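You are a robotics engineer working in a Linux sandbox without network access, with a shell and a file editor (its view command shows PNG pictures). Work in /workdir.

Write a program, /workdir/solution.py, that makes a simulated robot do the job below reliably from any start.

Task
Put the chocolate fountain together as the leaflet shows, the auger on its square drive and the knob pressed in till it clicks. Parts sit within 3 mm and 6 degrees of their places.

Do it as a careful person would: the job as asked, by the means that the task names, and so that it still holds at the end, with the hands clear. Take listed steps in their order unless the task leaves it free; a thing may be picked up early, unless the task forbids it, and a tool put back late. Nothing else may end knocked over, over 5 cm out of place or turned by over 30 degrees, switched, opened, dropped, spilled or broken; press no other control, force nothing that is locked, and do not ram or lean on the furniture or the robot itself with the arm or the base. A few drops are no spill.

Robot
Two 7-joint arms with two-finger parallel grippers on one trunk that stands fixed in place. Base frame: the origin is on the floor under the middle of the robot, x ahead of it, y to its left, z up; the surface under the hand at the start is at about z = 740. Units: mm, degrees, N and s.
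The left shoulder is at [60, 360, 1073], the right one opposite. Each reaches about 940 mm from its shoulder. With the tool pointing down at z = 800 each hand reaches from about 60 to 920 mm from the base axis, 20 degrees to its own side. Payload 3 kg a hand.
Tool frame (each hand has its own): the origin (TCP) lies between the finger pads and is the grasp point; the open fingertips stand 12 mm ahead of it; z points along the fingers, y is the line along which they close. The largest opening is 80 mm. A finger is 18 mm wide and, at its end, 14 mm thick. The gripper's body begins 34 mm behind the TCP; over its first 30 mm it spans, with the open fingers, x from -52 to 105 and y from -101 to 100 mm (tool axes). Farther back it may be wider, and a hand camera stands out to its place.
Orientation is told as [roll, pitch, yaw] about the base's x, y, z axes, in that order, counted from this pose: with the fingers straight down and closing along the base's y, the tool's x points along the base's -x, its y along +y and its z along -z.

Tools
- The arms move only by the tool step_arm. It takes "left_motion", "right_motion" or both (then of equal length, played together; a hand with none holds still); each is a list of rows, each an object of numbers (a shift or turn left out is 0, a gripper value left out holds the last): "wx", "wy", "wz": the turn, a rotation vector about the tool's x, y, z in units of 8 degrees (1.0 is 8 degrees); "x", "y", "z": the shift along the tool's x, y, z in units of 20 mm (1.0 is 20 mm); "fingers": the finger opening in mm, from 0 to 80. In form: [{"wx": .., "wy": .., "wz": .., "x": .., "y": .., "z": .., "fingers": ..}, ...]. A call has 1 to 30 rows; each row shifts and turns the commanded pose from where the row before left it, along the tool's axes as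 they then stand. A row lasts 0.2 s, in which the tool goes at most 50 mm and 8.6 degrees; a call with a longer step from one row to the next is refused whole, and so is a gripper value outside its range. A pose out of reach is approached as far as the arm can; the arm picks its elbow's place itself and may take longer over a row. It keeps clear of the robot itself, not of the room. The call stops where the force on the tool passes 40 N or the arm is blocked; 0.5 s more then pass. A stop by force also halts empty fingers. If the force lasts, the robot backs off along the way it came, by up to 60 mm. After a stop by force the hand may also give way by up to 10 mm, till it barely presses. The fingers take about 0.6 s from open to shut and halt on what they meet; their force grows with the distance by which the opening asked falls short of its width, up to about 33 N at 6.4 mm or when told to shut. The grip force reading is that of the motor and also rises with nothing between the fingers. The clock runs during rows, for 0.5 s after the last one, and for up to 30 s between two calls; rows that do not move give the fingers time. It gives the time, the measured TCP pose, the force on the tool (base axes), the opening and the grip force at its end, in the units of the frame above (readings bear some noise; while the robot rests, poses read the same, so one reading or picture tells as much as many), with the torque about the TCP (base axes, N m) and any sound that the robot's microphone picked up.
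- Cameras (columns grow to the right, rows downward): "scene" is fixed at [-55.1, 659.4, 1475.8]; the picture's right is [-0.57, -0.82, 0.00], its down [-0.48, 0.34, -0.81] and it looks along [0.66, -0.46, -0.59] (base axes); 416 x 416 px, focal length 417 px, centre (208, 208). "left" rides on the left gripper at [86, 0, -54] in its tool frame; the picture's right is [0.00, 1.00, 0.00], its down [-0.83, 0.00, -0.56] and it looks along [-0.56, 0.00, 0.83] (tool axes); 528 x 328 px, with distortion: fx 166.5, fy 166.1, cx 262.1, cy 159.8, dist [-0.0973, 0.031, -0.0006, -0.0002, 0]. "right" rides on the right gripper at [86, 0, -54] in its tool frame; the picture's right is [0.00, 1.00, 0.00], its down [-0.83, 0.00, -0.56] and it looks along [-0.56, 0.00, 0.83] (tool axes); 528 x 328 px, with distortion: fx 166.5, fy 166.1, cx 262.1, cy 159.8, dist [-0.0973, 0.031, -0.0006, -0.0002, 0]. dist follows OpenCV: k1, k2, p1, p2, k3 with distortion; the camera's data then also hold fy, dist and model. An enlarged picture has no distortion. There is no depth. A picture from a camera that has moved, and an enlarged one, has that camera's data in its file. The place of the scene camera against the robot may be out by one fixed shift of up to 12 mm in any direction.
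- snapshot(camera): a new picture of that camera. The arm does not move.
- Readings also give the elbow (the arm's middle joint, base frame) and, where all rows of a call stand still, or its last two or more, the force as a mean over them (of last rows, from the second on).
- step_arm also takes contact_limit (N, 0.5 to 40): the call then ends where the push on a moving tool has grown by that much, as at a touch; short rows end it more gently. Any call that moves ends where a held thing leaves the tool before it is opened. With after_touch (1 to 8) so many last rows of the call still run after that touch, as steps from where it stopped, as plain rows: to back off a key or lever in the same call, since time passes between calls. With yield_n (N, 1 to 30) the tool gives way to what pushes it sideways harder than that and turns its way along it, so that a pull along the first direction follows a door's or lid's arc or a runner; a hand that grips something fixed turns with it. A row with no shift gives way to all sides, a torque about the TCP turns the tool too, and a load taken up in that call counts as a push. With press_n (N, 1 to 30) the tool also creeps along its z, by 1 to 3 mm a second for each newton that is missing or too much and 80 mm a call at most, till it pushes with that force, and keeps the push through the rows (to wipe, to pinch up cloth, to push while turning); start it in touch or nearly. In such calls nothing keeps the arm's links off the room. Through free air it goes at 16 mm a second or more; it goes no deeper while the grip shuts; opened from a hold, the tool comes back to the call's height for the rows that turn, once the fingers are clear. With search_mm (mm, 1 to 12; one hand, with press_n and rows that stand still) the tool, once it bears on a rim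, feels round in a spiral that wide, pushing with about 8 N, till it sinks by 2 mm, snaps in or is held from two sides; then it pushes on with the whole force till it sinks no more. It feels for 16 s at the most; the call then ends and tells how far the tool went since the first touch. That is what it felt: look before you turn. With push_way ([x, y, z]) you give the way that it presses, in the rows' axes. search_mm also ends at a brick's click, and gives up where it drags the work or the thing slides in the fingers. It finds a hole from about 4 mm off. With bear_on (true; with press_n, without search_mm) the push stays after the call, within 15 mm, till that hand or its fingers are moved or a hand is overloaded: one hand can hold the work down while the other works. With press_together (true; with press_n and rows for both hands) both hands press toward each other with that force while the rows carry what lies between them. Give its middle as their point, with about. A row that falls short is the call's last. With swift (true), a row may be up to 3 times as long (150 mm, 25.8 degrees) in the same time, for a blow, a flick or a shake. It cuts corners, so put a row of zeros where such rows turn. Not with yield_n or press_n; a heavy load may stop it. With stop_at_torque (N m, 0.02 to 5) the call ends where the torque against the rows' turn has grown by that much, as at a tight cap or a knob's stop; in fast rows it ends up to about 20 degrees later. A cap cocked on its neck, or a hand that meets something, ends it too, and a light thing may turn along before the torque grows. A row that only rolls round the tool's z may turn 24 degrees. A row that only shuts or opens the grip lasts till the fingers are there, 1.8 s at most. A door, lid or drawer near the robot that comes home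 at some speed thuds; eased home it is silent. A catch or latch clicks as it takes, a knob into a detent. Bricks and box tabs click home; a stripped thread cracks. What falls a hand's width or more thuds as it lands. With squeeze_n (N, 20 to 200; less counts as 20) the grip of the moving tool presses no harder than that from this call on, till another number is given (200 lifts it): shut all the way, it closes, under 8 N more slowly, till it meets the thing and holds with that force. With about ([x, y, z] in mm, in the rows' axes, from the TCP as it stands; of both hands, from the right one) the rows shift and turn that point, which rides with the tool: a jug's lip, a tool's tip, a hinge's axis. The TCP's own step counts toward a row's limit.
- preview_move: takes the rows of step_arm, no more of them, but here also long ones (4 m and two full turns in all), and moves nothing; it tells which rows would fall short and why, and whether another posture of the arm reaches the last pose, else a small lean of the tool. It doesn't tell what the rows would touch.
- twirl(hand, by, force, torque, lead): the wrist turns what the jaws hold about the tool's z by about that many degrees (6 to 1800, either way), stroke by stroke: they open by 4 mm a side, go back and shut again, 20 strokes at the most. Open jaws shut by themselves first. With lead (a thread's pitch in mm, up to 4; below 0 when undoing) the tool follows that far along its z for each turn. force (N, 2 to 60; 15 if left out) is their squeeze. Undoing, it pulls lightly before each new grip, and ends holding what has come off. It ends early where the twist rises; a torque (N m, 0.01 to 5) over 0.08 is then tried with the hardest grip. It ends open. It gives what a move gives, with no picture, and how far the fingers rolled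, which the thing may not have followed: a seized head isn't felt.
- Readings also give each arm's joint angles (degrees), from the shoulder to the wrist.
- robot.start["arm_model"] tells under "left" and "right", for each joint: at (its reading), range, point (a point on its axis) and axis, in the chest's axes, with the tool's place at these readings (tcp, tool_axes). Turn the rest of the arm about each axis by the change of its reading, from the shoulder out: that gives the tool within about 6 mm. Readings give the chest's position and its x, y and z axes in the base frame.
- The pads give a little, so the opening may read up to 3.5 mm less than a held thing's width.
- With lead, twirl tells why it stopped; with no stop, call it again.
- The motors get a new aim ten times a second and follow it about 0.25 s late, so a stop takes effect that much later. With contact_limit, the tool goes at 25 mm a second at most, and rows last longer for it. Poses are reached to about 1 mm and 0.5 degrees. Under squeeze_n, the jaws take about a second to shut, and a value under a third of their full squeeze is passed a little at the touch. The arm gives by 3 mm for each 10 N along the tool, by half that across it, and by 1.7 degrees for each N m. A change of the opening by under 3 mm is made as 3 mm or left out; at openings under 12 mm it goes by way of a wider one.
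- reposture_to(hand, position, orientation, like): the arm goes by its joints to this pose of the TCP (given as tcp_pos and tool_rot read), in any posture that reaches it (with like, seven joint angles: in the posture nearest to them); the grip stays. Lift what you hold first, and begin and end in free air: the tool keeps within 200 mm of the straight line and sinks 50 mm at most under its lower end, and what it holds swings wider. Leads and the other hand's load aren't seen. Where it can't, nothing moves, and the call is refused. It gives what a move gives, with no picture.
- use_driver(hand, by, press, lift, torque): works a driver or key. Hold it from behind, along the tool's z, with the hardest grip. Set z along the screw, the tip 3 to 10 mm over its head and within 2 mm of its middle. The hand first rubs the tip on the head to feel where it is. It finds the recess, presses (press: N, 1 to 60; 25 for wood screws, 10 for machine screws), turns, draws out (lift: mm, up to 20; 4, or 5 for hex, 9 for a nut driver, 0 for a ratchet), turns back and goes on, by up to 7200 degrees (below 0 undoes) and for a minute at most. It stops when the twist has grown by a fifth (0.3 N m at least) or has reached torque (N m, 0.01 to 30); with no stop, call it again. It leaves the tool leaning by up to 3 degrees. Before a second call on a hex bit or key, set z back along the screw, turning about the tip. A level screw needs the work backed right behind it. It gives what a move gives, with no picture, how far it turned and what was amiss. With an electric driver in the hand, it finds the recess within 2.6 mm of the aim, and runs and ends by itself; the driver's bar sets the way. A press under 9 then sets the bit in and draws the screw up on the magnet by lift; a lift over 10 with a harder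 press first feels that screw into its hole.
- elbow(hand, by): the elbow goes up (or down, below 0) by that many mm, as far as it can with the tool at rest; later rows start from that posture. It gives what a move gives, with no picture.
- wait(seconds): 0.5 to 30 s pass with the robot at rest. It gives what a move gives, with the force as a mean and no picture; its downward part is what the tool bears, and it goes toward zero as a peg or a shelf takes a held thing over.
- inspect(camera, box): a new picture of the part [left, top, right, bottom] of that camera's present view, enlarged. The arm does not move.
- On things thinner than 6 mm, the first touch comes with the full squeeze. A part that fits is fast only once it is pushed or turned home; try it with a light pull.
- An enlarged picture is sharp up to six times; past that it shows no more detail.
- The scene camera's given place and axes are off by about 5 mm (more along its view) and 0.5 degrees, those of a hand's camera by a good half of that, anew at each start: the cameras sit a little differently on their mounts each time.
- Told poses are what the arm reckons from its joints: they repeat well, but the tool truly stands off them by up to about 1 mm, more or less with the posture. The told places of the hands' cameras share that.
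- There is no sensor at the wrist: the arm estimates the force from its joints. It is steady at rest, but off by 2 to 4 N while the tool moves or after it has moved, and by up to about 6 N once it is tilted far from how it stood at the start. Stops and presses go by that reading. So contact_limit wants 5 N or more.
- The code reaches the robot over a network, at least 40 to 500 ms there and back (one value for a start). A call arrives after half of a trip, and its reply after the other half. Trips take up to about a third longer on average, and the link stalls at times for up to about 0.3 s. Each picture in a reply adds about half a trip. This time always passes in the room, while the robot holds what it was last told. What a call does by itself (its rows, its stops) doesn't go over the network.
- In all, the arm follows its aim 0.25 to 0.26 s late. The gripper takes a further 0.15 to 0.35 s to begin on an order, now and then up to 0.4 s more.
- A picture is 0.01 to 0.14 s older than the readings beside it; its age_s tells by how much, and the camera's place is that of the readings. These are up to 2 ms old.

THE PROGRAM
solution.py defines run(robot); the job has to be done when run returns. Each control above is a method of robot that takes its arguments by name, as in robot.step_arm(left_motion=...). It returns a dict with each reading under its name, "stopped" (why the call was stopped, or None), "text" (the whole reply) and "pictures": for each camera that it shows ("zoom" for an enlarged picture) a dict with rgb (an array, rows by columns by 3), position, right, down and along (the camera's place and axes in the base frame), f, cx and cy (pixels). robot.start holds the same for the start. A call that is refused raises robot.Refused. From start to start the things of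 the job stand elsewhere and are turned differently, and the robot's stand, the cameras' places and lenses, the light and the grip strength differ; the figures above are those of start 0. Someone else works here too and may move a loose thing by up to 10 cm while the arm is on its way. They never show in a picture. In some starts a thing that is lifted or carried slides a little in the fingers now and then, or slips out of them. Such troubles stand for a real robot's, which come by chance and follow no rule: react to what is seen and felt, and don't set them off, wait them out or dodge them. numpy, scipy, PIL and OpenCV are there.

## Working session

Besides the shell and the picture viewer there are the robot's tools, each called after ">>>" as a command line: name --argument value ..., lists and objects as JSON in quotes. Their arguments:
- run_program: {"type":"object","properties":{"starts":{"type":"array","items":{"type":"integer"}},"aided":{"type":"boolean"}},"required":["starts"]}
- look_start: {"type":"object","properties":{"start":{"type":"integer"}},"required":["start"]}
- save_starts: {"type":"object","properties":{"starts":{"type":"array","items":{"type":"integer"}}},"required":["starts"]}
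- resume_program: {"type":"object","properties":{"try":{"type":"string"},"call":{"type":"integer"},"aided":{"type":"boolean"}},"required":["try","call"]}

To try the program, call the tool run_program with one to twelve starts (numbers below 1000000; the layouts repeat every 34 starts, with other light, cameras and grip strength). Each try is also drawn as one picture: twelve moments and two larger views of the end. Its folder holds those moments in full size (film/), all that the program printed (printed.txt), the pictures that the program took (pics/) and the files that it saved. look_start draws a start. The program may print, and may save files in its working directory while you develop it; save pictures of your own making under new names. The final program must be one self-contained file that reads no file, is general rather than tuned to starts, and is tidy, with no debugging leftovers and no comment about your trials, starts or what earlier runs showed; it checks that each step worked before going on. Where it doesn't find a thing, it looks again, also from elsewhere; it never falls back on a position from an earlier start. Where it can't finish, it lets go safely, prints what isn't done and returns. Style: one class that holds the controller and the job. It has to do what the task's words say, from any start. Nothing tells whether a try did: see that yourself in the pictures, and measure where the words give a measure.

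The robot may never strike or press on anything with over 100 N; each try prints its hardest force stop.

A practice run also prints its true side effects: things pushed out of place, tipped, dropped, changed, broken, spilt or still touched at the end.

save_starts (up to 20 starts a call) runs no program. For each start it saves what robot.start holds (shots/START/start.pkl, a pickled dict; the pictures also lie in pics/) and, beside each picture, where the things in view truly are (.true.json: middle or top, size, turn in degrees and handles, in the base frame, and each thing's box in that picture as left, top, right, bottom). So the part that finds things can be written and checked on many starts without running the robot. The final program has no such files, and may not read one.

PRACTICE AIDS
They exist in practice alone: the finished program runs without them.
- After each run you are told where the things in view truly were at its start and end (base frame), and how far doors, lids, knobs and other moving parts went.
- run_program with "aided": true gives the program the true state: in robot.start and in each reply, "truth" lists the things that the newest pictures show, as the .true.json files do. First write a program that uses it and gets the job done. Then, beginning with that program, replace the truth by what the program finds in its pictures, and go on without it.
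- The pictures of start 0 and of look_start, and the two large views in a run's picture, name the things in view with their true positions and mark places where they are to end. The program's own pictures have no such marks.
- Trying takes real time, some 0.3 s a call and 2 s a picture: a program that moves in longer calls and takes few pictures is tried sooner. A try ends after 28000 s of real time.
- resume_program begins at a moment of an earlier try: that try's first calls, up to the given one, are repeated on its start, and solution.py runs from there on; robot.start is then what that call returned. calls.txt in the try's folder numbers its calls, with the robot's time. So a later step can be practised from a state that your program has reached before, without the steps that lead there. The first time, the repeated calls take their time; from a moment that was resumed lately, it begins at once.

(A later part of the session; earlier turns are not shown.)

```bash
cd /workdir && cat src/g_job.py src/h_top.py
```

```text
    # ---- taking a part ----

    def approach(self, name, planner):
        """Bring a hand over the part and measure it from there; gives the plan, or None if there is none."""
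        for _ in range(4):
            plan = planner(name)
            if plan is None:
                return None
            self.park(OTHER[plan["hand"]])
            self.travel(plan["hand"], moved(plan["pose"], LOOK * UP))
            if self.follow(plan, self.pile(name)[0], 10):
                return plan
        raise RuntimeError(f"can't get a steady view of the {name}")

    def follow(self, plan, thing, reach):
        """Measure the part or its stand, and carry the plan along with it; gives whether it changed but little."""
        name, hand, before = plan["name"], plan["hand"], self.place[plan["name"]]
        if not self.locate(hand, thing, reach):
            self.lost.update(self.pile(name))
            raise RuntimeError(f"the {thing} isn't where it was")
        turn = wrap(yaw_of(self.place[name]) - yaw_of(before), 360 if lies(before) else 90)
        old, new = middle_of(name, before), middle_of(name, self.place[name])
        plan["pose"] = self.pose_for(hand, frame_at(new, turn) @ frame_at(-old) @ tool_frame(plan["pose"]))
        return np.linalg.norm(new - old) < 5 and abs(turn) < 12

    def pick(self, plan):
        name, hand = plan["name"], plan["hand"]
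        self.fingers(hand, plan["opening"])
        self.settle(hand, moved(plan["pose"], 30 * UP), 1.0)
        if not self.follow(plan, name, 4):
            raise RuntimeError(f"the {name} has moved")
        pose = plan["pose"]
        touched = self.glide(hand, pose, 4.0, contact_limit=8)
        if self.pose(hand)[2] > pose[2] + 3:
            self.rise(hand, 30)
            raise RuntimeError(f"the fingers met something on their way to the {name}")
        if not touched:
            self.settle(hand, np.r_[pose[:2], self.pose(hand)[2], pose[3:]], 1.0)
        inside = from_inside(name, self.place[name])
        self.fingers(hand, plan["width"] + 15 if inside else 0)
        if not min(STEPS[name]["width"], plan["width"]) - 5 < self.opening(hand) < plan["width"] + 3:
            self.fingers(hand, plan["opening"])
            self.rise(hand, 30)
            raise RuntimeError(f"the fingers missed the {name}")
        rest = self.place.pop(name)
        self.hold(hand, name, rest, rest)
        self.move(hand, moved(self.pose(hand), 40 * UP), 8.0)
        if lies(rest) and "length" in LYING[name]:
            self.retreat(hand)

    def hold(self, hand, name, frame, rest):
        """Note that the fingers have centred the part between them, and how it is to rest if set down."""
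        grip, width = np.linalg.inv(self.tool(hand)) @ frame, self.opening(hand)
        self.held[hand] = dict(name=name, grip=shifted(grip, [0, -middle_of(name, grip)[1], 0]), rest=rest, failures=0,
                               width=width, loose=0 if from_inside(name, rest) else width + RELEASE + 2)

    def regard(self, hand):
        """Measure how the part lies in the fingers, in which it may have swung or sunk."""
        name, grip = self.load(hand)
        tool = self.tool(hand)
        for widest in (12, 60):
            frames = [shifted(tool @ swung(grip, swing), -sunk * UP)
                      for swing in range(-widest, widest + 1, 3) for sunk in (12, 0, 24)]
            frame = self.measure(hand, name, frames, 6, [2, 0.3, 2, 0.7, 4, 0.01], axes=tool[:3, :3].T[::2],
                                 pivot=tool, stiffness=0.15 / widest)
            if frame is not None:
                self.held[hand]["grip"] = np.linalg.inv(tool) @ frame
                return
        raise RuntimeError(f"can't make out the {name} in the fingers")

    def set_down(self, hand):
        """Put the load on a free spot of the table, or the auger back on its stand."""
        self.park(OTHER[hand])
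        pose = self.free_spot(hand)
        self.travel(hand, moved(pose, 50 * UP))
        self.settle(hand, moved(pose, 26 * UP), 0.6 if self.held[hand]["name"] == "auger" else 2.0)
        self.let_down(hand)

    def let_down(self, hand):
        """Lower the load till it bears on something, and let it go."""
        self.glide(hand, moved(self.pose(hand), (TABLE - 8 - self.lowest(hand)) * UP), 3.0, contact_limit=6)
        self.let_go(hand)

    def hand_over(self, hand):
        """Turn an upset tier on its edge, and take it by its collar with the other hand."""
        other, (name, grip) = OTHER[hand], self.load(hand)
        collar, width = frame_at((STEPS[name]["tip"] + 11) * UP, 0, 40) @ GRIP, STEPS[name]["width"]

        def taking(tier, back):
            return self.pose_for(other, spun(tier, heading(tier[2, :3])) @ shifted(collar, back * UP))

        self.travel(hand, np.array([*MEETING, 0, -75, -90 * SIDE[hand]]))
        frame = self.tool(hand) @ grip
        self.travel(other, taking(frame, LOOK))
        self.settle(other, taking(frame, 30), 1.0)
        frame = self.measure(other, name, [frame], 8, [3, 3, 3, 3, 3, 0.01], axes=frame[:3, :2].T)
        if frame is None:
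            raise RuntimeError(f"can't make out the {name} in the {hand} hand")
        self.fingers(other, width + 18)
        self.settle(other, taking(frame, 20), 1.0)
        if not self.glide(other, taking(frame, 0), 4.0, contact_limit=8):
            self.fingers(other, 0)
        if abs(self.opening(other) - width) > 5:
            self.fingers(other, width + 18)
            self.move(other, taking(frame, LOOK), 15.0)
            raise RuntimeError(f"the {other} hand missed the {name}")
        self.hold(other, name, frame, resting(name, frame[:3, 3], 0))
        self.fingers(hand, self.held.pop(hand)["loose"])
        self.move(hand, moved(self.pose(hand), -LOOK * frame[:3, 2]), 8.0)
        self.fingers(hand, OPEN)

    def drag(self, name):
        """Roll or draw a part that the fingers can't get round into the open, and find it there."""
        plan = self.approach(name, self.plan_drag)
        if plan is None:
            raise RuntimeError(f"no room to take the {name}")
        hand, rolls = plan["hand"], lies(self.place[name])
        self.fingers(hand, 0)
        self.settle(hand, moved(plan["pose"], 25 * UP), 0.7)
        self.glide(hand, moved(plan["pose"], -6 * UP), 2.0, contact_limit=5)
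        self.rise(hand, -1.5 if rolls else 1.5)
        start = self.pose(hand)
        self.glide(hand, moved(start, plan["way"]), 3.0, contact_limit=12)
        self.place[name] = shifted(self.place[name], (self.pose(hand) - start)[:3] * [1, 1, 0] / (1 + rolls))
        self.rise(hand, LOOK)
        self.fingers(hand, OPEN)
        if not self.locate(hand, name, 25):
            self.lost.add(name)
            self.find_again()

    def shift(self, name):
        """Bring a part to a better place on the table."""
        plan = self.approach(name, self.plan_shift)
        if plan is None:
            return self.drag(name)
        self.pick(plan)
        if from_inside(name, self.held[plan["hand"]]["rest"]):
            self.hand_over(plan["hand"])
        return self.set_down(self.active())

    def look_ahead(self, name):
        """Shift the later parts that the growing fountain would strike or put out of reach."""
        apart = np.linalg.norm((self.place["column"] - self.place["base"])[:2, 3])
        if name == "basin" and apart < radius_of("basin") + radius_of("column") + 8:
            self.shift("column")
        for later in ORDER[max(ORDER.index(name), 1) + 1:]:
            with self.foreseen(later, self.place[later]):
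                then = self.ease(later)
            if then < 7 and self.ease(later) > 1.8 * then:
                self.shift(later)

    def fetch(self, name):
        """Take a part by a grip that serves to put it on, by way of a better place if need be."""
        self.look_ahead(name)
        for _ in range(3):
            plan = self.approach(name, self.plan)
            if plan:
                return self.pick(plan)
            self.shift(name)
        raise RuntimeError(f"no grip brings the {name} onto the fountain")

    # ---- putting it on ----

    def peek(self, hand, name, hover):
        """Measure where the fountain stands by one of its parts, from where the load doesn't hide it."""
        frame = self.place["base" if name == "drive" else name]
        shifts = [(0, 0, up) for up in (0, 25)] + [
            (reach * np.cos(turn), reach * np.sin(turn), up) for reach in (35, 70, 110, 160) for up in (0, 25)
            for turn in np.radians(hover[5] + np.arange(0, 360, 45))]
        poses = np.array([moved(hover, shift) for shift in shifts])
        gaps = self.room(hand, poses, self.opening(hand), self.load(hand))
        seen = np.array([len(self.edges(name, frame, self.lens_at(hand, pose))[0]) if gap > 12 else 0
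                         for pose, gap in zip(poses, gaps)])
        way = np.linalg.norm(shifts, axis=1) + 0.7 * np.linalg.norm((poses - self.pose(hand))[:, :2], axis=1)
        merit = seen / max(seen.max(), 1) - way / 330 - 0.2 * self.misgiving(poses)
        self.travel(hand, poses[int(np.argmax(merit - 9 * (seen < 30)))])
        if not self.locate(hand, "basin" if name == "drive" else name, 7):
            self.lost.add("basin" if "basin" in self.stack else "base")
            raise RuntimeError("the fountain isn't where it was")
        if name == "drive" and not self.find_drive(hand):
            raise RuntimeError("can't make out the drive")

    def seated_pose(self, hand, near):
        """The pose that holds the load upright on its seat, turned as little as can be from the pose near."""
        name, grip = self.load(hand)
        yaw = heading((tool_frame(near) @ grip)[:3, 0])
        if name == "auger":
            yaw += wrap(self.turned["base"] - yaw, 90)
        return self.pose_for(hand, self.seat(name, yaw) @ np.linalg.inv(grip))

    def height(self, hand):
        """How far the load's foot is over its seat."""
        name, grip = self.load(hand)
        return (self.tool(hand) @ grip - self.seat(name, 0))[2, 3]

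    def put(self, hand):
        held = self.held[hand]
        name, step = held["name"], STEPS[held["name"]]
        rise = step["entry"] - step["seat"]
        self.park(OTHER[hand])
        self.regard(hand)
        put = self.best_put(hand, name, held["grip"], held["width"])
        if put is None:
            raise RuntimeError(f"the {name} can't be put on as it is held")
        self.peek(hand, step["onto"], moved(put["pose"], (rise + HOVER) * UP))
        self.travel(hand, moved(self.seated_pose(hand, put["pose"]), (rise + HOVER) * UP))
        self.regard(hand)
        grip = held["grip"]
        for twist, swing in itertools.product(step.get("twists", [0]), step.get("swings", [0])):
            held["grip"] = spun(swung(grip, swing), twist)
            self.settle(hand, moved(self.seated_pose(hand, put["pose"]), (rise + 6) * UP), 0.5, held["grip"][:3, 3])
            self.clicked = False
            if self.lower(hand, put["slide"]):
                break
            self.rise(hand, rise + 6 - self.height(hand))
        else:
            held["grip"] = grip
            self.rise(hand, HOVER)
            raise RuntimeError(f"the {name} doesn't go down to its seat")
        self.let_go(hand)

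    def lower(self, hand, slide):
        """Lower the load till it bears on its seat, or is slide mm over it; gives whether it got there.

        Where it catches, the hand feels for the way in, but not with the knob, which would swing aside.
        """
        for feel in [False] if self.held[hand]["name"] == "knob" else [False, True]:
            if feel:
                way = [float(v) for v in -self.tool(hand)[2, :3]]
                self.command(hand, [{}, {}], press_n=8, search_mm=4, push_way=way)
            if self.height(hand) > slide + 3:
                goal = moved(self.pose(hand), ((slide or -7) - self.height(hand)) * UP)
                if not (self.glide(hand, goal, 3.0, contact_limit=7) or slide):
                    return False
            if self.height(hand) < slide + 3:
                return True
        return False

    def check(self, hand, name, loose=1):
        """Make sure, from several sides if need be, that the part sits home, and give its frame.

        loose widens the bounds. A part that isn't seen there counts as lost.
        """
        top = carry(self.place[name], height_of(name) * UP)
        for turn in (None, -50, 50, -110):
            if turn:
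                self.travel(hand, self.vantage(hand, top, 70, self.azimuth(hand, top) + turn * SIDE[hand]))
                self.locate(hand, "basin", 7)
            frame = self.measure(hand, name, [self.place[name]], 4, [2, 2, 2, 2, 2, 0.01])
            if frame is None and name in TIERS and self.push_off(hand, name):
                raise RuntimeError(f"the {name} hung on the column")
            if frame is None or name == "knob" and self.proof[name]["quality"] < SURE:
                continue
            if np.linalg.norm((frame - self.place[name])[:3, 3]) < 3.5 * loose and lean(frame) < 4 * loose:
                return frame
        self.stack.remove(name)
        self.fallen.add(name)
        self.lost.add(name)
        raise RuntimeError(f"the {name} isn't seen to sit home")

    def push_off(self, hand, name):
        """Push a tier by its low side off the column's shoulder above its seat; gives whether it hung there."""
        level = shifted(self.place[name], 30 * UP)
        frames = [tipped(name, level, 0, *tilt) for tilt in itertools.product((-8, 0, 8), repeat=2)]
        frame = self.measure(hand, name, frames, 4, [3, 3, 4, 6, 6, 0.01])
        if frame is None:
            return False
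        rim = min(self.skin(name, frame), key=lambda point: point[2])
        out, choices = unit((rim - frame[:3, 3]) * [1, 1, 0]), []
        for pusher, turn, pitch in itertools.product(SIDE, range(-180, 180, 15), (0, -15, 15)):
            point = rim + out * (9 * abs(np.cos(np.radians(turn))) + 14 * abs(np.sin(np.radians(turn))))
            touch = self.pose_for(pusher, frame_at(point, heading(out) + turn, pitch) @ GRIP)
            gap = self.room(pusher, [moved(touch, way) for way in (-4 * out, 12 * out + LOOK * UP)], 0).min()
            cost = 0.2 * self.strain(pusher, touch)[0] + 0.05 * (abs(pitch) + abs(wrap(turn, 180)))
            choices.append((min(gap, 12) - cost - (pusher != hand), pusher, touch))
        _, hand, touch = max(choices, key=lambda choice: choice[0])
        self.park(OTHER[hand])
        self.fingers(hand, 0)
        self.travel(hand, moved(touch, 12 * out + LOOK * UP))
        self.settle(hand, moved(touch, 12 * out), 1.0)
        self.glide(hand, moved(touch, -4 * out), 1.5, contact_limit=5)
        self.move(hand, moved(touch, 12 * out + 20 * UP), 15.0)
        self.rise(hand, LOOK)
        self.fingers(hand, OPEN)
        return True

    def press_knob(self, hand):
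        """Press on the knob with shut fingers, harder step by step, till it clicks."""
        top = carry(self.place["knob"], height_of("knob") * UP)
        self.travel(hand, self.vantage(hand, top, 55, self.pose(hand)[5]))
        top = carry(self.check(hand, "knob", loose=2), height_of("knob") * UP)
        self.fingers(hand, 0)
        pose = self.pose(hand)
        touch = frame_at(top, pose[5], pose[4]) @ DOWN @ frame_at([8 * np.sign(pose[4].round(-1)), 0, -12])
        touch = self.pose_for(hand, touch)
        self.settle(hand, moved(touch, 8 * UP), 0.7)
        most = self.reading[hand + "_ft_force"][2] + 33
        self.glide(hand, moved(touch, -4 * UP), 1.5, contact_limit=5)
        while not self.clicked and self.reading[hand + "_ft_force"][2] < most and self.pose(hand)[2] > touch[2] - 6:
            if self.glide(hand, moved(self.pose(hand), -1.5 * UP)):
                break
        self.rise(hand, 50)
        self.fingers(hand, OPEN)
        if not self.clicked:
            raise RuntimeError("the knob didn't click")

    # ---- the job ----

    def active(self):
        """The hand that holds something, or else the one that is at work."""
        return max(SIDE, key=lambda hand: (hand in self.held, np.abs(self.pose(hand) - PARK[hand]).max()))

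    def prepare(self):
        """Find everything, and calibrate both cameras on the base."""
        self.find_again()
        self.survey(SOUGHT, [name for name in SOUGHT if name != "tub"])
        self.place["auger"] = self.on_stand(0)
        for hand in sorted(set(SIDE) - self.calibrated, reverse=True):
            self.calibrate(hand)

    def fit(self, name):
        """One step of the leaflet, taken up from wherever an earlier attempt left it."""
        if self.contorted(self.active()):
            self.park(self.active())
        self.find_again()
        for hand, held in list(self.held.items()):
            held["failures"] += 1
            if held["failures"] > 2 or held["name"] != name:
                self.set_down(hand)
        if name not in self.stack:
            if not self.held:
                self.fetch(name)
            self.put(self.active())
        if name == "knob" and not self.clicked:
            self.press_knob(self.active())
        self.check(self.active(), name)

    def withdraw(self, hand):
        """Set down what the hand still holds, right below it if need be, and take the hand out of the way."""
        if hand in self.held:
            self.attempt(self.set_down, hand, times=1)
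        if hand in self.held:
            self.let_down(hand)
        self.park(hand)

    def attempt(self, step, *arguments, times):
        """Run a step till it works; gives whether it did."""
        for _ in range(times):
            try:
                step(*arguments)
                return True
            except Exception as trouble:
                print(f"Trouble: {trouble}")
                self.troubles = np.vstack([self.troubles, self.pose(self.active())])
        return False

    def build(self):
        left = list(ORDER)
        if self.attempt(self.prepare, times=4):
            while left and self.attempt(self.fit, left[0], times=10):
                left.pop(0)
        for hand in (self.active(), OTHER[self.active()]):
            self.attempt(self.withdraw, hand, times=3)
        print("Not done: " + ", ".join(left) + " not in place." if left else "The fountain is put together.")
```

```bash
cd /workdir && cat src/d_mot.py; cat mock.py; cat t_plan.py; cat gen.py; cat t_static.py
```

```text
    # ---- readings and moves ----

    def pose(self, hand):
        roll, pitch, yaw = self.reading[hand + "_tool_rot"]
        return np.r_[self.reading[hand + "_tcp_pos"], roll, pitch, self.yaw[hand] + wrap(yaw - self.yaw[hand])]

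    def tool(self, hand):
        return tool_frame(self.pose(hand))

    def opening(self, hand):
        return self.reading[hand + "_grip_width"]

    def command(self, hand, rows, **options):
        """Play the rows; gives why they stopped early, or None."""
        self.reading = self.robot.step_arm(**{hand + "_motion": rows}, **options)
        self.yaw[hand] = self.pose(hand)[5]
        heard = [line for line in self.reading["text"].splitlines() if "heard" in line]
        self.clicked |= any("snap" in line or "click" in line for line in heard)
        if hand in self.held and (abs(self.opening(hand) - self.held[hand]["width"]) > 5
                                  or "left the tool" in (self.reading["stopped"] or "")):
            name = self.held[hand]["name"]
            self.let_go(hand, fallen=True)
            raise RuntimeError(f"the {name} slipped out of the fingers")
        return self.reading["stopped"]

    def let_go(self, hand, fallen=False):
        """Open the fingers and rise. The next part counts as on the fountain if it's over its middle."""
        held = self.held.pop(hand)
        name, frame = held["name"], self.tool(hand) @ held["grip"]
        over = np.linalg.norm((frame - self.place["base"])[:2, 3]) < 15 and not lies(frame)
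        if over and name == ORDER[len(self.stack) - 1]:
            self.turned[name] = yaw_of(frame)
            self.stack.append(name)
            self.restack(self.place["base"][:3, 3])
        else:
            self.keep(name, settled(name, frame))
            self.fallen.discard(name)
            if fallen:
                self.fallen.add(name)
                self.lost.add(name)
        self.fingers(hand, held["loose"])
        self.rise(hand, 45)
        self.fingers(hand, OPEN)

    def fingers(self, hand, opening):
        self.command(hand, [{"fingers": float(min(opening, OPEN))}, {}, {}])

    def glide(self, hand, goal, stride=40.0, **options):
        """Move straight to a pose; gives why it stopped early, or None."""
        poses = self.path([self.pose(hand), goal], stride, 7.0)
        for leg in np.array_split(poses, -(-len(poses) // 24)):
            frames = tool_frames(np.vstack([self.pose(hand), leg]))
            steps = np.linalg.inv(frames[:-1]) @ frames[1:]
            turns = Rotation.from_matrix(steps[:, :3, :3]).as_rotvec(degrees=True)
            rows = [dict(zip(("x", "y", "z", "wx", "wy", "wz"), map(float, numbers)))
                    for numbers in np.hstack([steps[:, :3, 3] / 20, turns / 8])]
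            stopped = self.command(hand, rows + [{}], **options)
            if stopped:
                return stopped
        return None

    def move(self, hand, goal, stride=40.0, **options):
        """Move straight through free air, and make sure of having arrived."""
        for _ in range(3):
            stopped = self.glide(hand, goal, stride, **options)
            if stopped:
                raise RuntimeError(f"the {hand} arm was stopped: {stopped}")
            miss = np.linalg.inv(tool_frame(goal)) @ self.tool(hand)
            if np.abs(miss[:3, 3]).max() < 4 and Rotation.from_matrix(miss[:3, :3]).magnitude() < np.radians(2.5):
                return
        raise RuntimeError(f"the {hand} arm fell short")

    def settle(self, hand, goal, tolerance, tip=(0, 0, 0)):
        """Move to a pose near by, and trim it till the tool's point tip is in place."""
        if np.abs(self.pose(hand) - goal).max() > 1.5:
            self.move(hand, goal, 15.0)
        for _ in range(4):
            miss = carry(tool_frame(goal), tip) - carry(self.tool(hand), tip)
            if np.linalg.norm(miss[:2]) < tolerance and abs(miss[2]) < 1:
                break
            self.move(hand, moved(self.pose(hand), 0.8 * miss))

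    def rise(self, hand, height):
        self.move(hand, moved(self.pose(hand), height * UP), 15.0)

    def retreat(self, hand):
        """Go straight up above all that stands on the table, drawing the arm in where it must."""
        pose = self.pose(hand)
        inward = unit(np.r_[self.shoulder[hand][:2] - pose[:2], 0])
        for pull in range(0, 200, 20):
            goal = moved(pose, max(1020 - self.lowest(hand), 0) * UP + pull * inward)
            if self.room(hand, goal, skip=self.place, far=self.pose(OTHER[hand]))[0] > 3:
                return self.move(hand, goal, 25.0)
        return self.rise(hand, 50)

    def load(self, hand):
        return (self.held[hand]["name"], self.held[hand]["grip"]) if hand in self.held else None

    def lowest(self, hand):
        """The height of the load's lowest point, or else of the grasp point."""
        points = self.skin(*self.load(hand)) if hand in self.held else np.zeros((1, 3))
        return carry(self.tool(hand), points)[:, 2].min()

    def route(self, hand, goal):
        """Corners of a short and roomy way to the goal, or None; a load goes up first, and then across."""
        start = self.pose(hand)
        scale = np.array([1, 1, 1, 3, 3, 3])

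        def gaps(poses):
            return self.room(hand, poses, self.opening(hand), self.load(hand), far=self.pose(OTHER[hand]))

        ends, top, nodes = gaps([start, goal]), max(start[2], goal[2]), []
        if ends[1] < 1:
            return None
        for end in (start, goal, (start + goal) / 2):
            inward = unit(self.shoulder[hand][:2] - end[:2])
            heights = [end[2] + 45, top, top + 60, max(top + 120, 980), max(top + 120, 1090)]
            nodes += [np.r_[end[:2] + pull * inward, height, tilt * end[3:5], end[5]]
                      for height, pull, tilt in itertools.product(heights, (0, 110), (0, 1))]
        nodes += [moved(start, [35 * x, 35 * y, 10]) for x, y in itertools.product((-1, 0, 1), repeat=2)]
        nodes = np.unique(np.round(nodes), axis=0)
        nodes = np.vstack([start, goal, nodes[gaps(nodes) > 8]])
        legs, low = nodes[:, None] - nodes, np.minimum.outer(nodes[:, 2], nodes[:, 2]) < top - 30
        cost = np.linalg.norm(legs * scale, axis=-1) + 80
        cost += 3 * (hand in self.held) * low * np.linalg.norm(legs[..., :2], axis=-1)
        tried = set()
        while True:
            length, before = dijkstra(cost, indices=0, return_predecessors=True)
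            if length[1] == np.inf:
                return None
            way = [1]
            while way[0]:
                way.insert(0, before[way[0]])
            if tried >= set(zip(way, way[1:])):
                return nodes[way[1:]]
            for leg in set(zip(way, way[1:])) - tried:
                poses = self.path(nodes[list(leg)])
                near = np.min([gap - 3 + 0.25 * np.linalg.norm(poses[:, :3] - end[:3], axis=1)
                               for gap, end in zip(ends, (start, goal))], axis=0)
                found = gaps(poses)
                blocked = (found < np.minimum(near, 8)).any()
                cost[leg] += np.inf if blocked else 0.55 * max((np.minimum(near, 35) - found).max(), 0) ** 2
                tried.add(leg)

    def travel(self, hand, goal):
        way = self.route(hand, goal)
        if way is None:
            self.retreat(hand)
            way = self.route(hand, goal)
        if way is None:
            raise RuntimeError(f"no free way for the {hand} arm")
        for corner in way:
            if np.abs(corner - self.pose(hand)).max() > 2:
                self.move(hand, corner, 30.0 if hand in self.held else 45.0)
                self.raise_elbow(hand)

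    def raise_elbow(self, hand):
        """Bring the elbow back up to where the plans take it to be."""
        for _ in range(4):
            height = self.reading[hand + "_elbow"][2]
            if height > self.posture(hand, self.pose(hand))[0][0, 0, 2] - 8:
                return
            self.reading = self.robot.elbow(hand=hand, by=300)
            if self.reading["stopped"] or self.reading[hand + "_elbow"][2] < height + 2:
                return

    def contorted(self, hand):
        """Whether the upper arm has rolled over, so that it reaches less than the plans reckon."""
        return abs(self.reading[hand + "_joint angles"][2]) > 90

    def park(self, hand):
        if np.abs(PARK[hand] - self.pose(hand)).max() > 20:
            self.travel(hand, PARK[hand])
        if self.contorted(hand):
            position, orientation = PARK[hand].reshape(2, 3).tolist()
            self.reading = self.robot.reposture_to(hand=hand, position=position, orientation=orientation,
                                                   like=PARK_JOINTS)

# logic-only mock of robot + world (perfect vision), for offline flow tests
from t_plan import *
import traceback
class Refused(Exception): pass
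class Mock:
    Refused=Refused
    def __init__(s,i,seed=None,verbose=False):
        s.w=setup(i); s.w.lost=set(); s.W=s.w.place; s.rng=np.random.default_rng(seed); s.verbose=verbose
        if 'knob stand' not in s.W: s.W['knob stand']=resting('knob stand',middle_of('knob',s.W['knob'])+[-10,110,0],0)
        for n,p in (('column',[800,-330]),('middle tier',[860,-200]),('small tier',[640,-460]),('crown',[640,480]),('large tier',[470,-250])):
            if n not in s.W: s.W[n]=resting(n,p,0)
        s.start=s.w.robot.start; s.r=dict(s.start); s.held={}; s.n=0; s.worst=(99,''); s.click=False; s.rows=0
        s.move_at=s.rng.choice(list(STEPS)+['base']) if seed is not None else None
        s.slip=s.rng.choice(list(STEPS)) if seed is not None else None
        s.events=[]; s.trigger=s.rng.uniform(120,260)
        if seed is not None and seed>=100: s.slip=['auger','column'][seed%2] if seed<200 else 'crown'
    def tool(s,h): return tool_frame(np.r_[s.r[h+'_tcp_pos'],s.r[h+'_tool_rot']])
    def on_axis(s,F): return np.linalg.norm((F-s.W['base'])[:2,3])<6
    def over(s,n,F):
        if s.on_axis(F) and lean(F)<10: return F[2,3]-TABLE-STEPS[n]['seat']
        if n=='auger' and lean(F)<10 and np.linalg.norm((F-s.W['auger stand'])[:2,3])<4: return F[2,3]-TABLE-22
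        return Fountain.skin(n,F)[:,2].min()-TABLE
    def release(s,h,slip=False):
        n,g=s.held.pop(h); F=s.tool(h)@g
        if slip and n in LYING:
            for _ in range(500):
                G=spun(resting(n,middle_of(n,F)+np.r_[s.rng.uniform(-90,90,2),0],s.rng.uniform(0,360),s.rng.choice(tilts_of(n)[n!='knob':])),s.rng.uniform(0,360)); P=Fountain.skin(n,G)
                if all(s.w.distance(o,f,P,'hull').min()>3 for o,f in s.W.items()): break
            s.W[n]=G
        elif s.on_axis(F): s.W[n]=frame_at([*s.W['base'][:2,3],TABLE+STEPS[n]['seat']],heading(F[:3,0])); s.w.stack.append(n)
        else: s.w.keep(n,F)
    def disturb(s,h):
        n=s.move_at
        if n is None or n not in s.W or n in s.w.stack[1:] or not s.c.calibrated>=set(SIDE): return
        n=s.w.pile(n)[0]
        if np.linalg.norm(s.tool(h)[:3,3]-s.W[n][:3,3])<s.trigger:
            for _ in range(200):
                d=np.r_[s.rng.uniform(-70,70,2),0]; P=Fountain.skin(n,shifted(s.W[n],d)); mine=s.w.stack if n=='base' else s.w.pile('auger') if n in s.w.pile('auger') else [n]
                if np.linalg.norm(d)>40 and all(s.w.distance(o,f,P,'hull').min()>5 for o,f in s.W.items() if o not in mine):
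                    for o in mine:
                        if o in s.W: s.W[o]=shifted(s.W[o],d)
                    s.events.append(f'moved {n}'); break
            s.move_at=None
    def step_arm(s,contact_limit=None,**k):
        h='left' if 'left_motion' in k else 'right'; rows=k[h+'_motion']; s.n+=1; s.rows+=len(rows); assert 0<len(rows)<=30
        stopped=None; text=''; s.r=dict(s.r); poses=[]
        for row in rows:
            d=np.array([row.get(a,0) for a in 'xyz'])*20; w=np.array([row.get('w'+a,0) for a in 'xyz'])*8
            assert np.linalg.norm(d)<=50 and np.linalg.norm(w)<=8.6,(d,w)
            D=np.eye(4); D[:3,3]=d; D[:3,:3]=Rotation.from_rotvec(w,degrees=True).as_matrix(); T=s.tool(h)@D
            if h in s.held:
                n,g=s.held[h]; F=T@g; low=-s.over(n,F)
                if low>0.01 and contact_limit: T=shifted(T,low*UP); stopped='touch'
                if n==s.slip and -low>30 and not s.on_axis(F): s.slip=None; s.release(h,True); s.events.append('slip %s %.0f'%(n,lean(s.W[n]))); s.r[h+'_grip_width']=3; stopped='the held thing left the tool'
            elif 'knob' in s.w.stack and s.r[h+'_grip_width']<5 and s.on_axis(T@frame_at([0,0,12])) is not None and T[2,3]<1008 and not s.click: s.click=True; text='heard: snap'
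            s.r[h+'_tcp_pos']=T[:3,3]; s.r[h+'_tool_rot']=Rotation.from_matrix((T@DOWN)[:3,:3]).as_euler('xyz',degrees=True)
            p=np.r_[T[:3,3],s.r[h+'_tool_rot']]; p[5]=s.c.yaw[h]+wrap(p[5]-s.c.yaw[h]); poses.append(p)
            if 'fingers' in row:
                f=row['fingers']; assert 0<=f<=80
                if h in s.held and f>s.r[h+'_grip_width']: s.release(h)
                elif f==0:
                    for n in STEPS:
                        if n in s.W and n not in s.w.stack:
                            q=local(T,Fountain.skin(n,s.W[n])); q=q[(abs(q[:,0])<12)&(abs(q[:,2]-3)<12)&(abs(q[:,1])<s.r[h+'_grip_width']/2)]
                            if len(q)>1: f=(40 if upset(s.W[n]) else STEPS[n]['width'])-1; s.held[h]=(n,np.linalg.inv(T)@s.W.pop(n)); break
                s.r[h+'_grip_width']=f
            if stopped: break
        if not contact_limit and len(rows)>4:
            o=OTHER[h]; g=s.w.room(h,poses,s.r[h+'_grip_width'],s.held.get(h),floor=10,far=s.c.pose(o)); 
            if g.min()<s.worst[0] and np.ptp(np.array(poses)[:,:2],axis=0).max()>20: s.worst=(round(float(g.min()),1),s.n)
        s.disturb(h)
        s.r.update(stopped=stopped,text=text); s.r[h+'_elbow']=[0,0,2000]
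        if s.verbose: print(s.n,h[0],len(rows),poses[-1].round(),round(s.r[h+'_grip_width']),stopped or '')
        return s.r
class Sim(Fountain):
    def true(s,name):
        m=s.robot
        if name=='drive': return m.W['base']
        for h,(n,g) in m.held.items():
            if n==name: return m.tool(h)@g
        return m.W.get(name)
    def wide_view(s,hand): return s.lens_at(hand,s.pose(hand))
    def spot_leaflet(s,view): s.place['leaflet']=s.robot.W['leaflet']; s.leaflet_match=1
    def sweep(s,name,view,level,tilt):
        F=s.true(name)
        if F is None or abs(lean(F)-tilt)>20 or abs(F[2,3]-TABLE-level)>35: return []
        return [shifted(resting(name,middle_of(name,F),yaw_of(F) if lies(F) else 0,tilt),level*UP)]
    def genuine(s,*a): return True
    def darkness(s,*a): return 1
    def close_view(s,hand,points,margin): return dict(s.wide_view(hand),told=s.wide_view(hand)['frame'])
    def seek(s,name,view,frames,reach,freedom,**k):
        F=s.true(name)
        if F is None or (lies(F),upset(F))!=(lies(frames[0]),upset(frames[0])) and not k.get('stiffness') or min(np.linalg.norm(middle_of(name,F)-middle_of(name,f)) for f in frames)>1.5*reach+3: return frames[0],0
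        old=s.place,s.lost; s.place,s.lost=dict(s.robot.W),set(); n=len(s.edges(name,F,view)[0]); s.place,s.lost=old
        if name not in('auger','knob','drive','auger stand','knob stand') and not lies(F):
            F=F@frame_at([0,0,0],heading((np.linalg.inv(F)@frames[0])[:3,0]))
        return F,min(1,n/40)
def go(a,verbose=False):
    import io,contextlib
    i,seed=a; m=Mock(i,seed,verbose); c=Sim(m); m.c=c; t=time.time(); o=io.StringIO()
    with contextlib.redirect_stdout(sys.stdout if verbose else o):
        try: c.build()
        except Exception: print(traceback.format_exc()[-400:])
    out=[l.replace('Trouble: ','') for l in o.getvalue().splitlines() if 'put together' not in l]
    return f"{i}/{seed} {'OK ' if len(m.w.stack)==9 and m.click else 'FAIL'} calls {m.n} rows {m.rows} gap {m.worst} {time.time()-t:.0f}s {m.events or ''} {'; '.join(dict.fromkeys(out))[:420]}"
if __name__=='__main__':
    from multiprocessing import Pool
    if sys.argv[1]=='v': print(go((int(sys.argv[2]),int(sys.argv[3]) if len(sys.argv)>3 else None),True))
    else:
        for r in Pool(2).imap(go,eval(sys.argv[1])): print(r,flush=True)
from off import *
import sys
def setup(i):
    c=ctl(i); T=layout(i); c.turned['base']=T['base']['yaw']
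    if 'auger stand' not in T: T['auger stand']=T['auger']
    for n,t in T.items():
        if n=='auger': continue
        ce=np.array(t['centre'],float)
        if n=='leaflet': c.place[n]=frame_at([ce[0]-96,ce[1],TABLE])
        else: c.keep(n,resting(n,ce,t['yaw'],90*(n=='knob')))
    c.place['auger']=c.on_stand(0)
    if 'leaflet' not in c.place: c.place['leaflet']=frame_at([855,T.get('knob stand',{'centre':[0,360]})['centre'][1]-60,TABLE])
    c.lost=set()
    return c
if __name__=='__main__':
  for i in range(25):
    c=setup(i); out=[]; t=time.time()
    for n in STEPS:
        if n not in c.place: out.append(n+' ?'); c.stack.append(n); c.restack(c.place['base'][:3,3]); continue
        p=c.plan(n)
        out.append(f"{n[:3]} {p['hand'][0]}{p['pose'][4]:.0f}/{p['pose'][5]:.0f} m{p['merit']:.0f}" if p else n[:3]+' NONE')
        c.stack.append(n); c.restack(c.place['base'][:3,3])
    print(i,' | '.join(out),'%.0fs'%(time.time()-t))
# random layouts, mixed from the known ones
from off import *
LAYS=pickle.load(open('/workdir/lays.pkl','rb'))
for i,ly in ((26,320),(30,420),(33,320)): LAYS[i].setdefault('leaflet',(908 if i==33 else 858,ly,0))
LAYS[30].setdefault('knob stand',(765,495,0))
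def offs(L): return np.array([50*(L['leaflet'][0]>880),50*round((L['leaflet'][1]-280)/50)])
GEN=['base','basin','auger stand','knob stand','large tier','middle tier','small tier','column','crown','knob']
def world(i):
    c=ctl(i%34 if i<34 else 0); c.lost=set(); rng=np.random.default_rng(i)
    L=LAYS[i if i<34 else rng.integers(34)]; o=offs(L)
    c.place['leaflet']=frame_at([*L['leaflet'][:2],TABLE]); c.place['tub']=frame_at([975+o[0],-600+o[1],TABLE])
    for n in GEN:
        for t in range(3000):
            M=L if i<34 and n in L else LAYS[rng.integers(34)]
            if n not in M: continue
            p=np.array(M[n][:2],float)-offs(M)+o; yaw=M[n][2]
            if M is not L or i>=34:
                p+=rng.normal(0,15,2)*(n!='knob stand' or rng.random()<0.3)
                if 'stand' not in n: yaw=rng.uniform(-180,180)
            F=resting(n,p,yaw,90*(n=='knob')); P=c.skin(n,F)
            if i<34 and M is L or all(c.distance(k,f,P,'hull').min()>(2 if n=='knob' else 12) and (k=='leaflet' or c.distance(n,F,c.skin(k,f),'hull').min()>2) for k,f in c.place.items()): break
        c.place[n]=F
        if n=='base': c.turned['base']=yaw
    c.place['auger']=c.on_stand(0)
    return c
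from gen import *
import sys
def go(i):
    c=world(i); out=[]; t=time.time()
    for n in STEPS:
        p=c.plan_shift(n)
        if p is None or p['gap']<5:
            q=c.plan(n)
            if q is None or q['gap']<5: out.append(f"{n}@{(middle_of(n,c.place[n]))[:2].round().astype(int)} base{c.place['base'][:2,3].round().astype(int)} leaf{c.place['leaflet'][:2,3].round().astype(int)} "+('NONE' if p is None and q is None else 'tight'))
        c.stack.append(n); c.restack(c.place['base'][:3,3])
    return i,out,round(time.time()-t,1)
if __name__=='__main__':
    from multiprocessing import Pool
    ts=[]
    for i,out,t in Pool(2).imap(go,eval(sys.argv[1])):
        ts.append(t)
        if out: print(i,' | '.join(out),flush=True)
    print('mean time',np.mean(ts))
```

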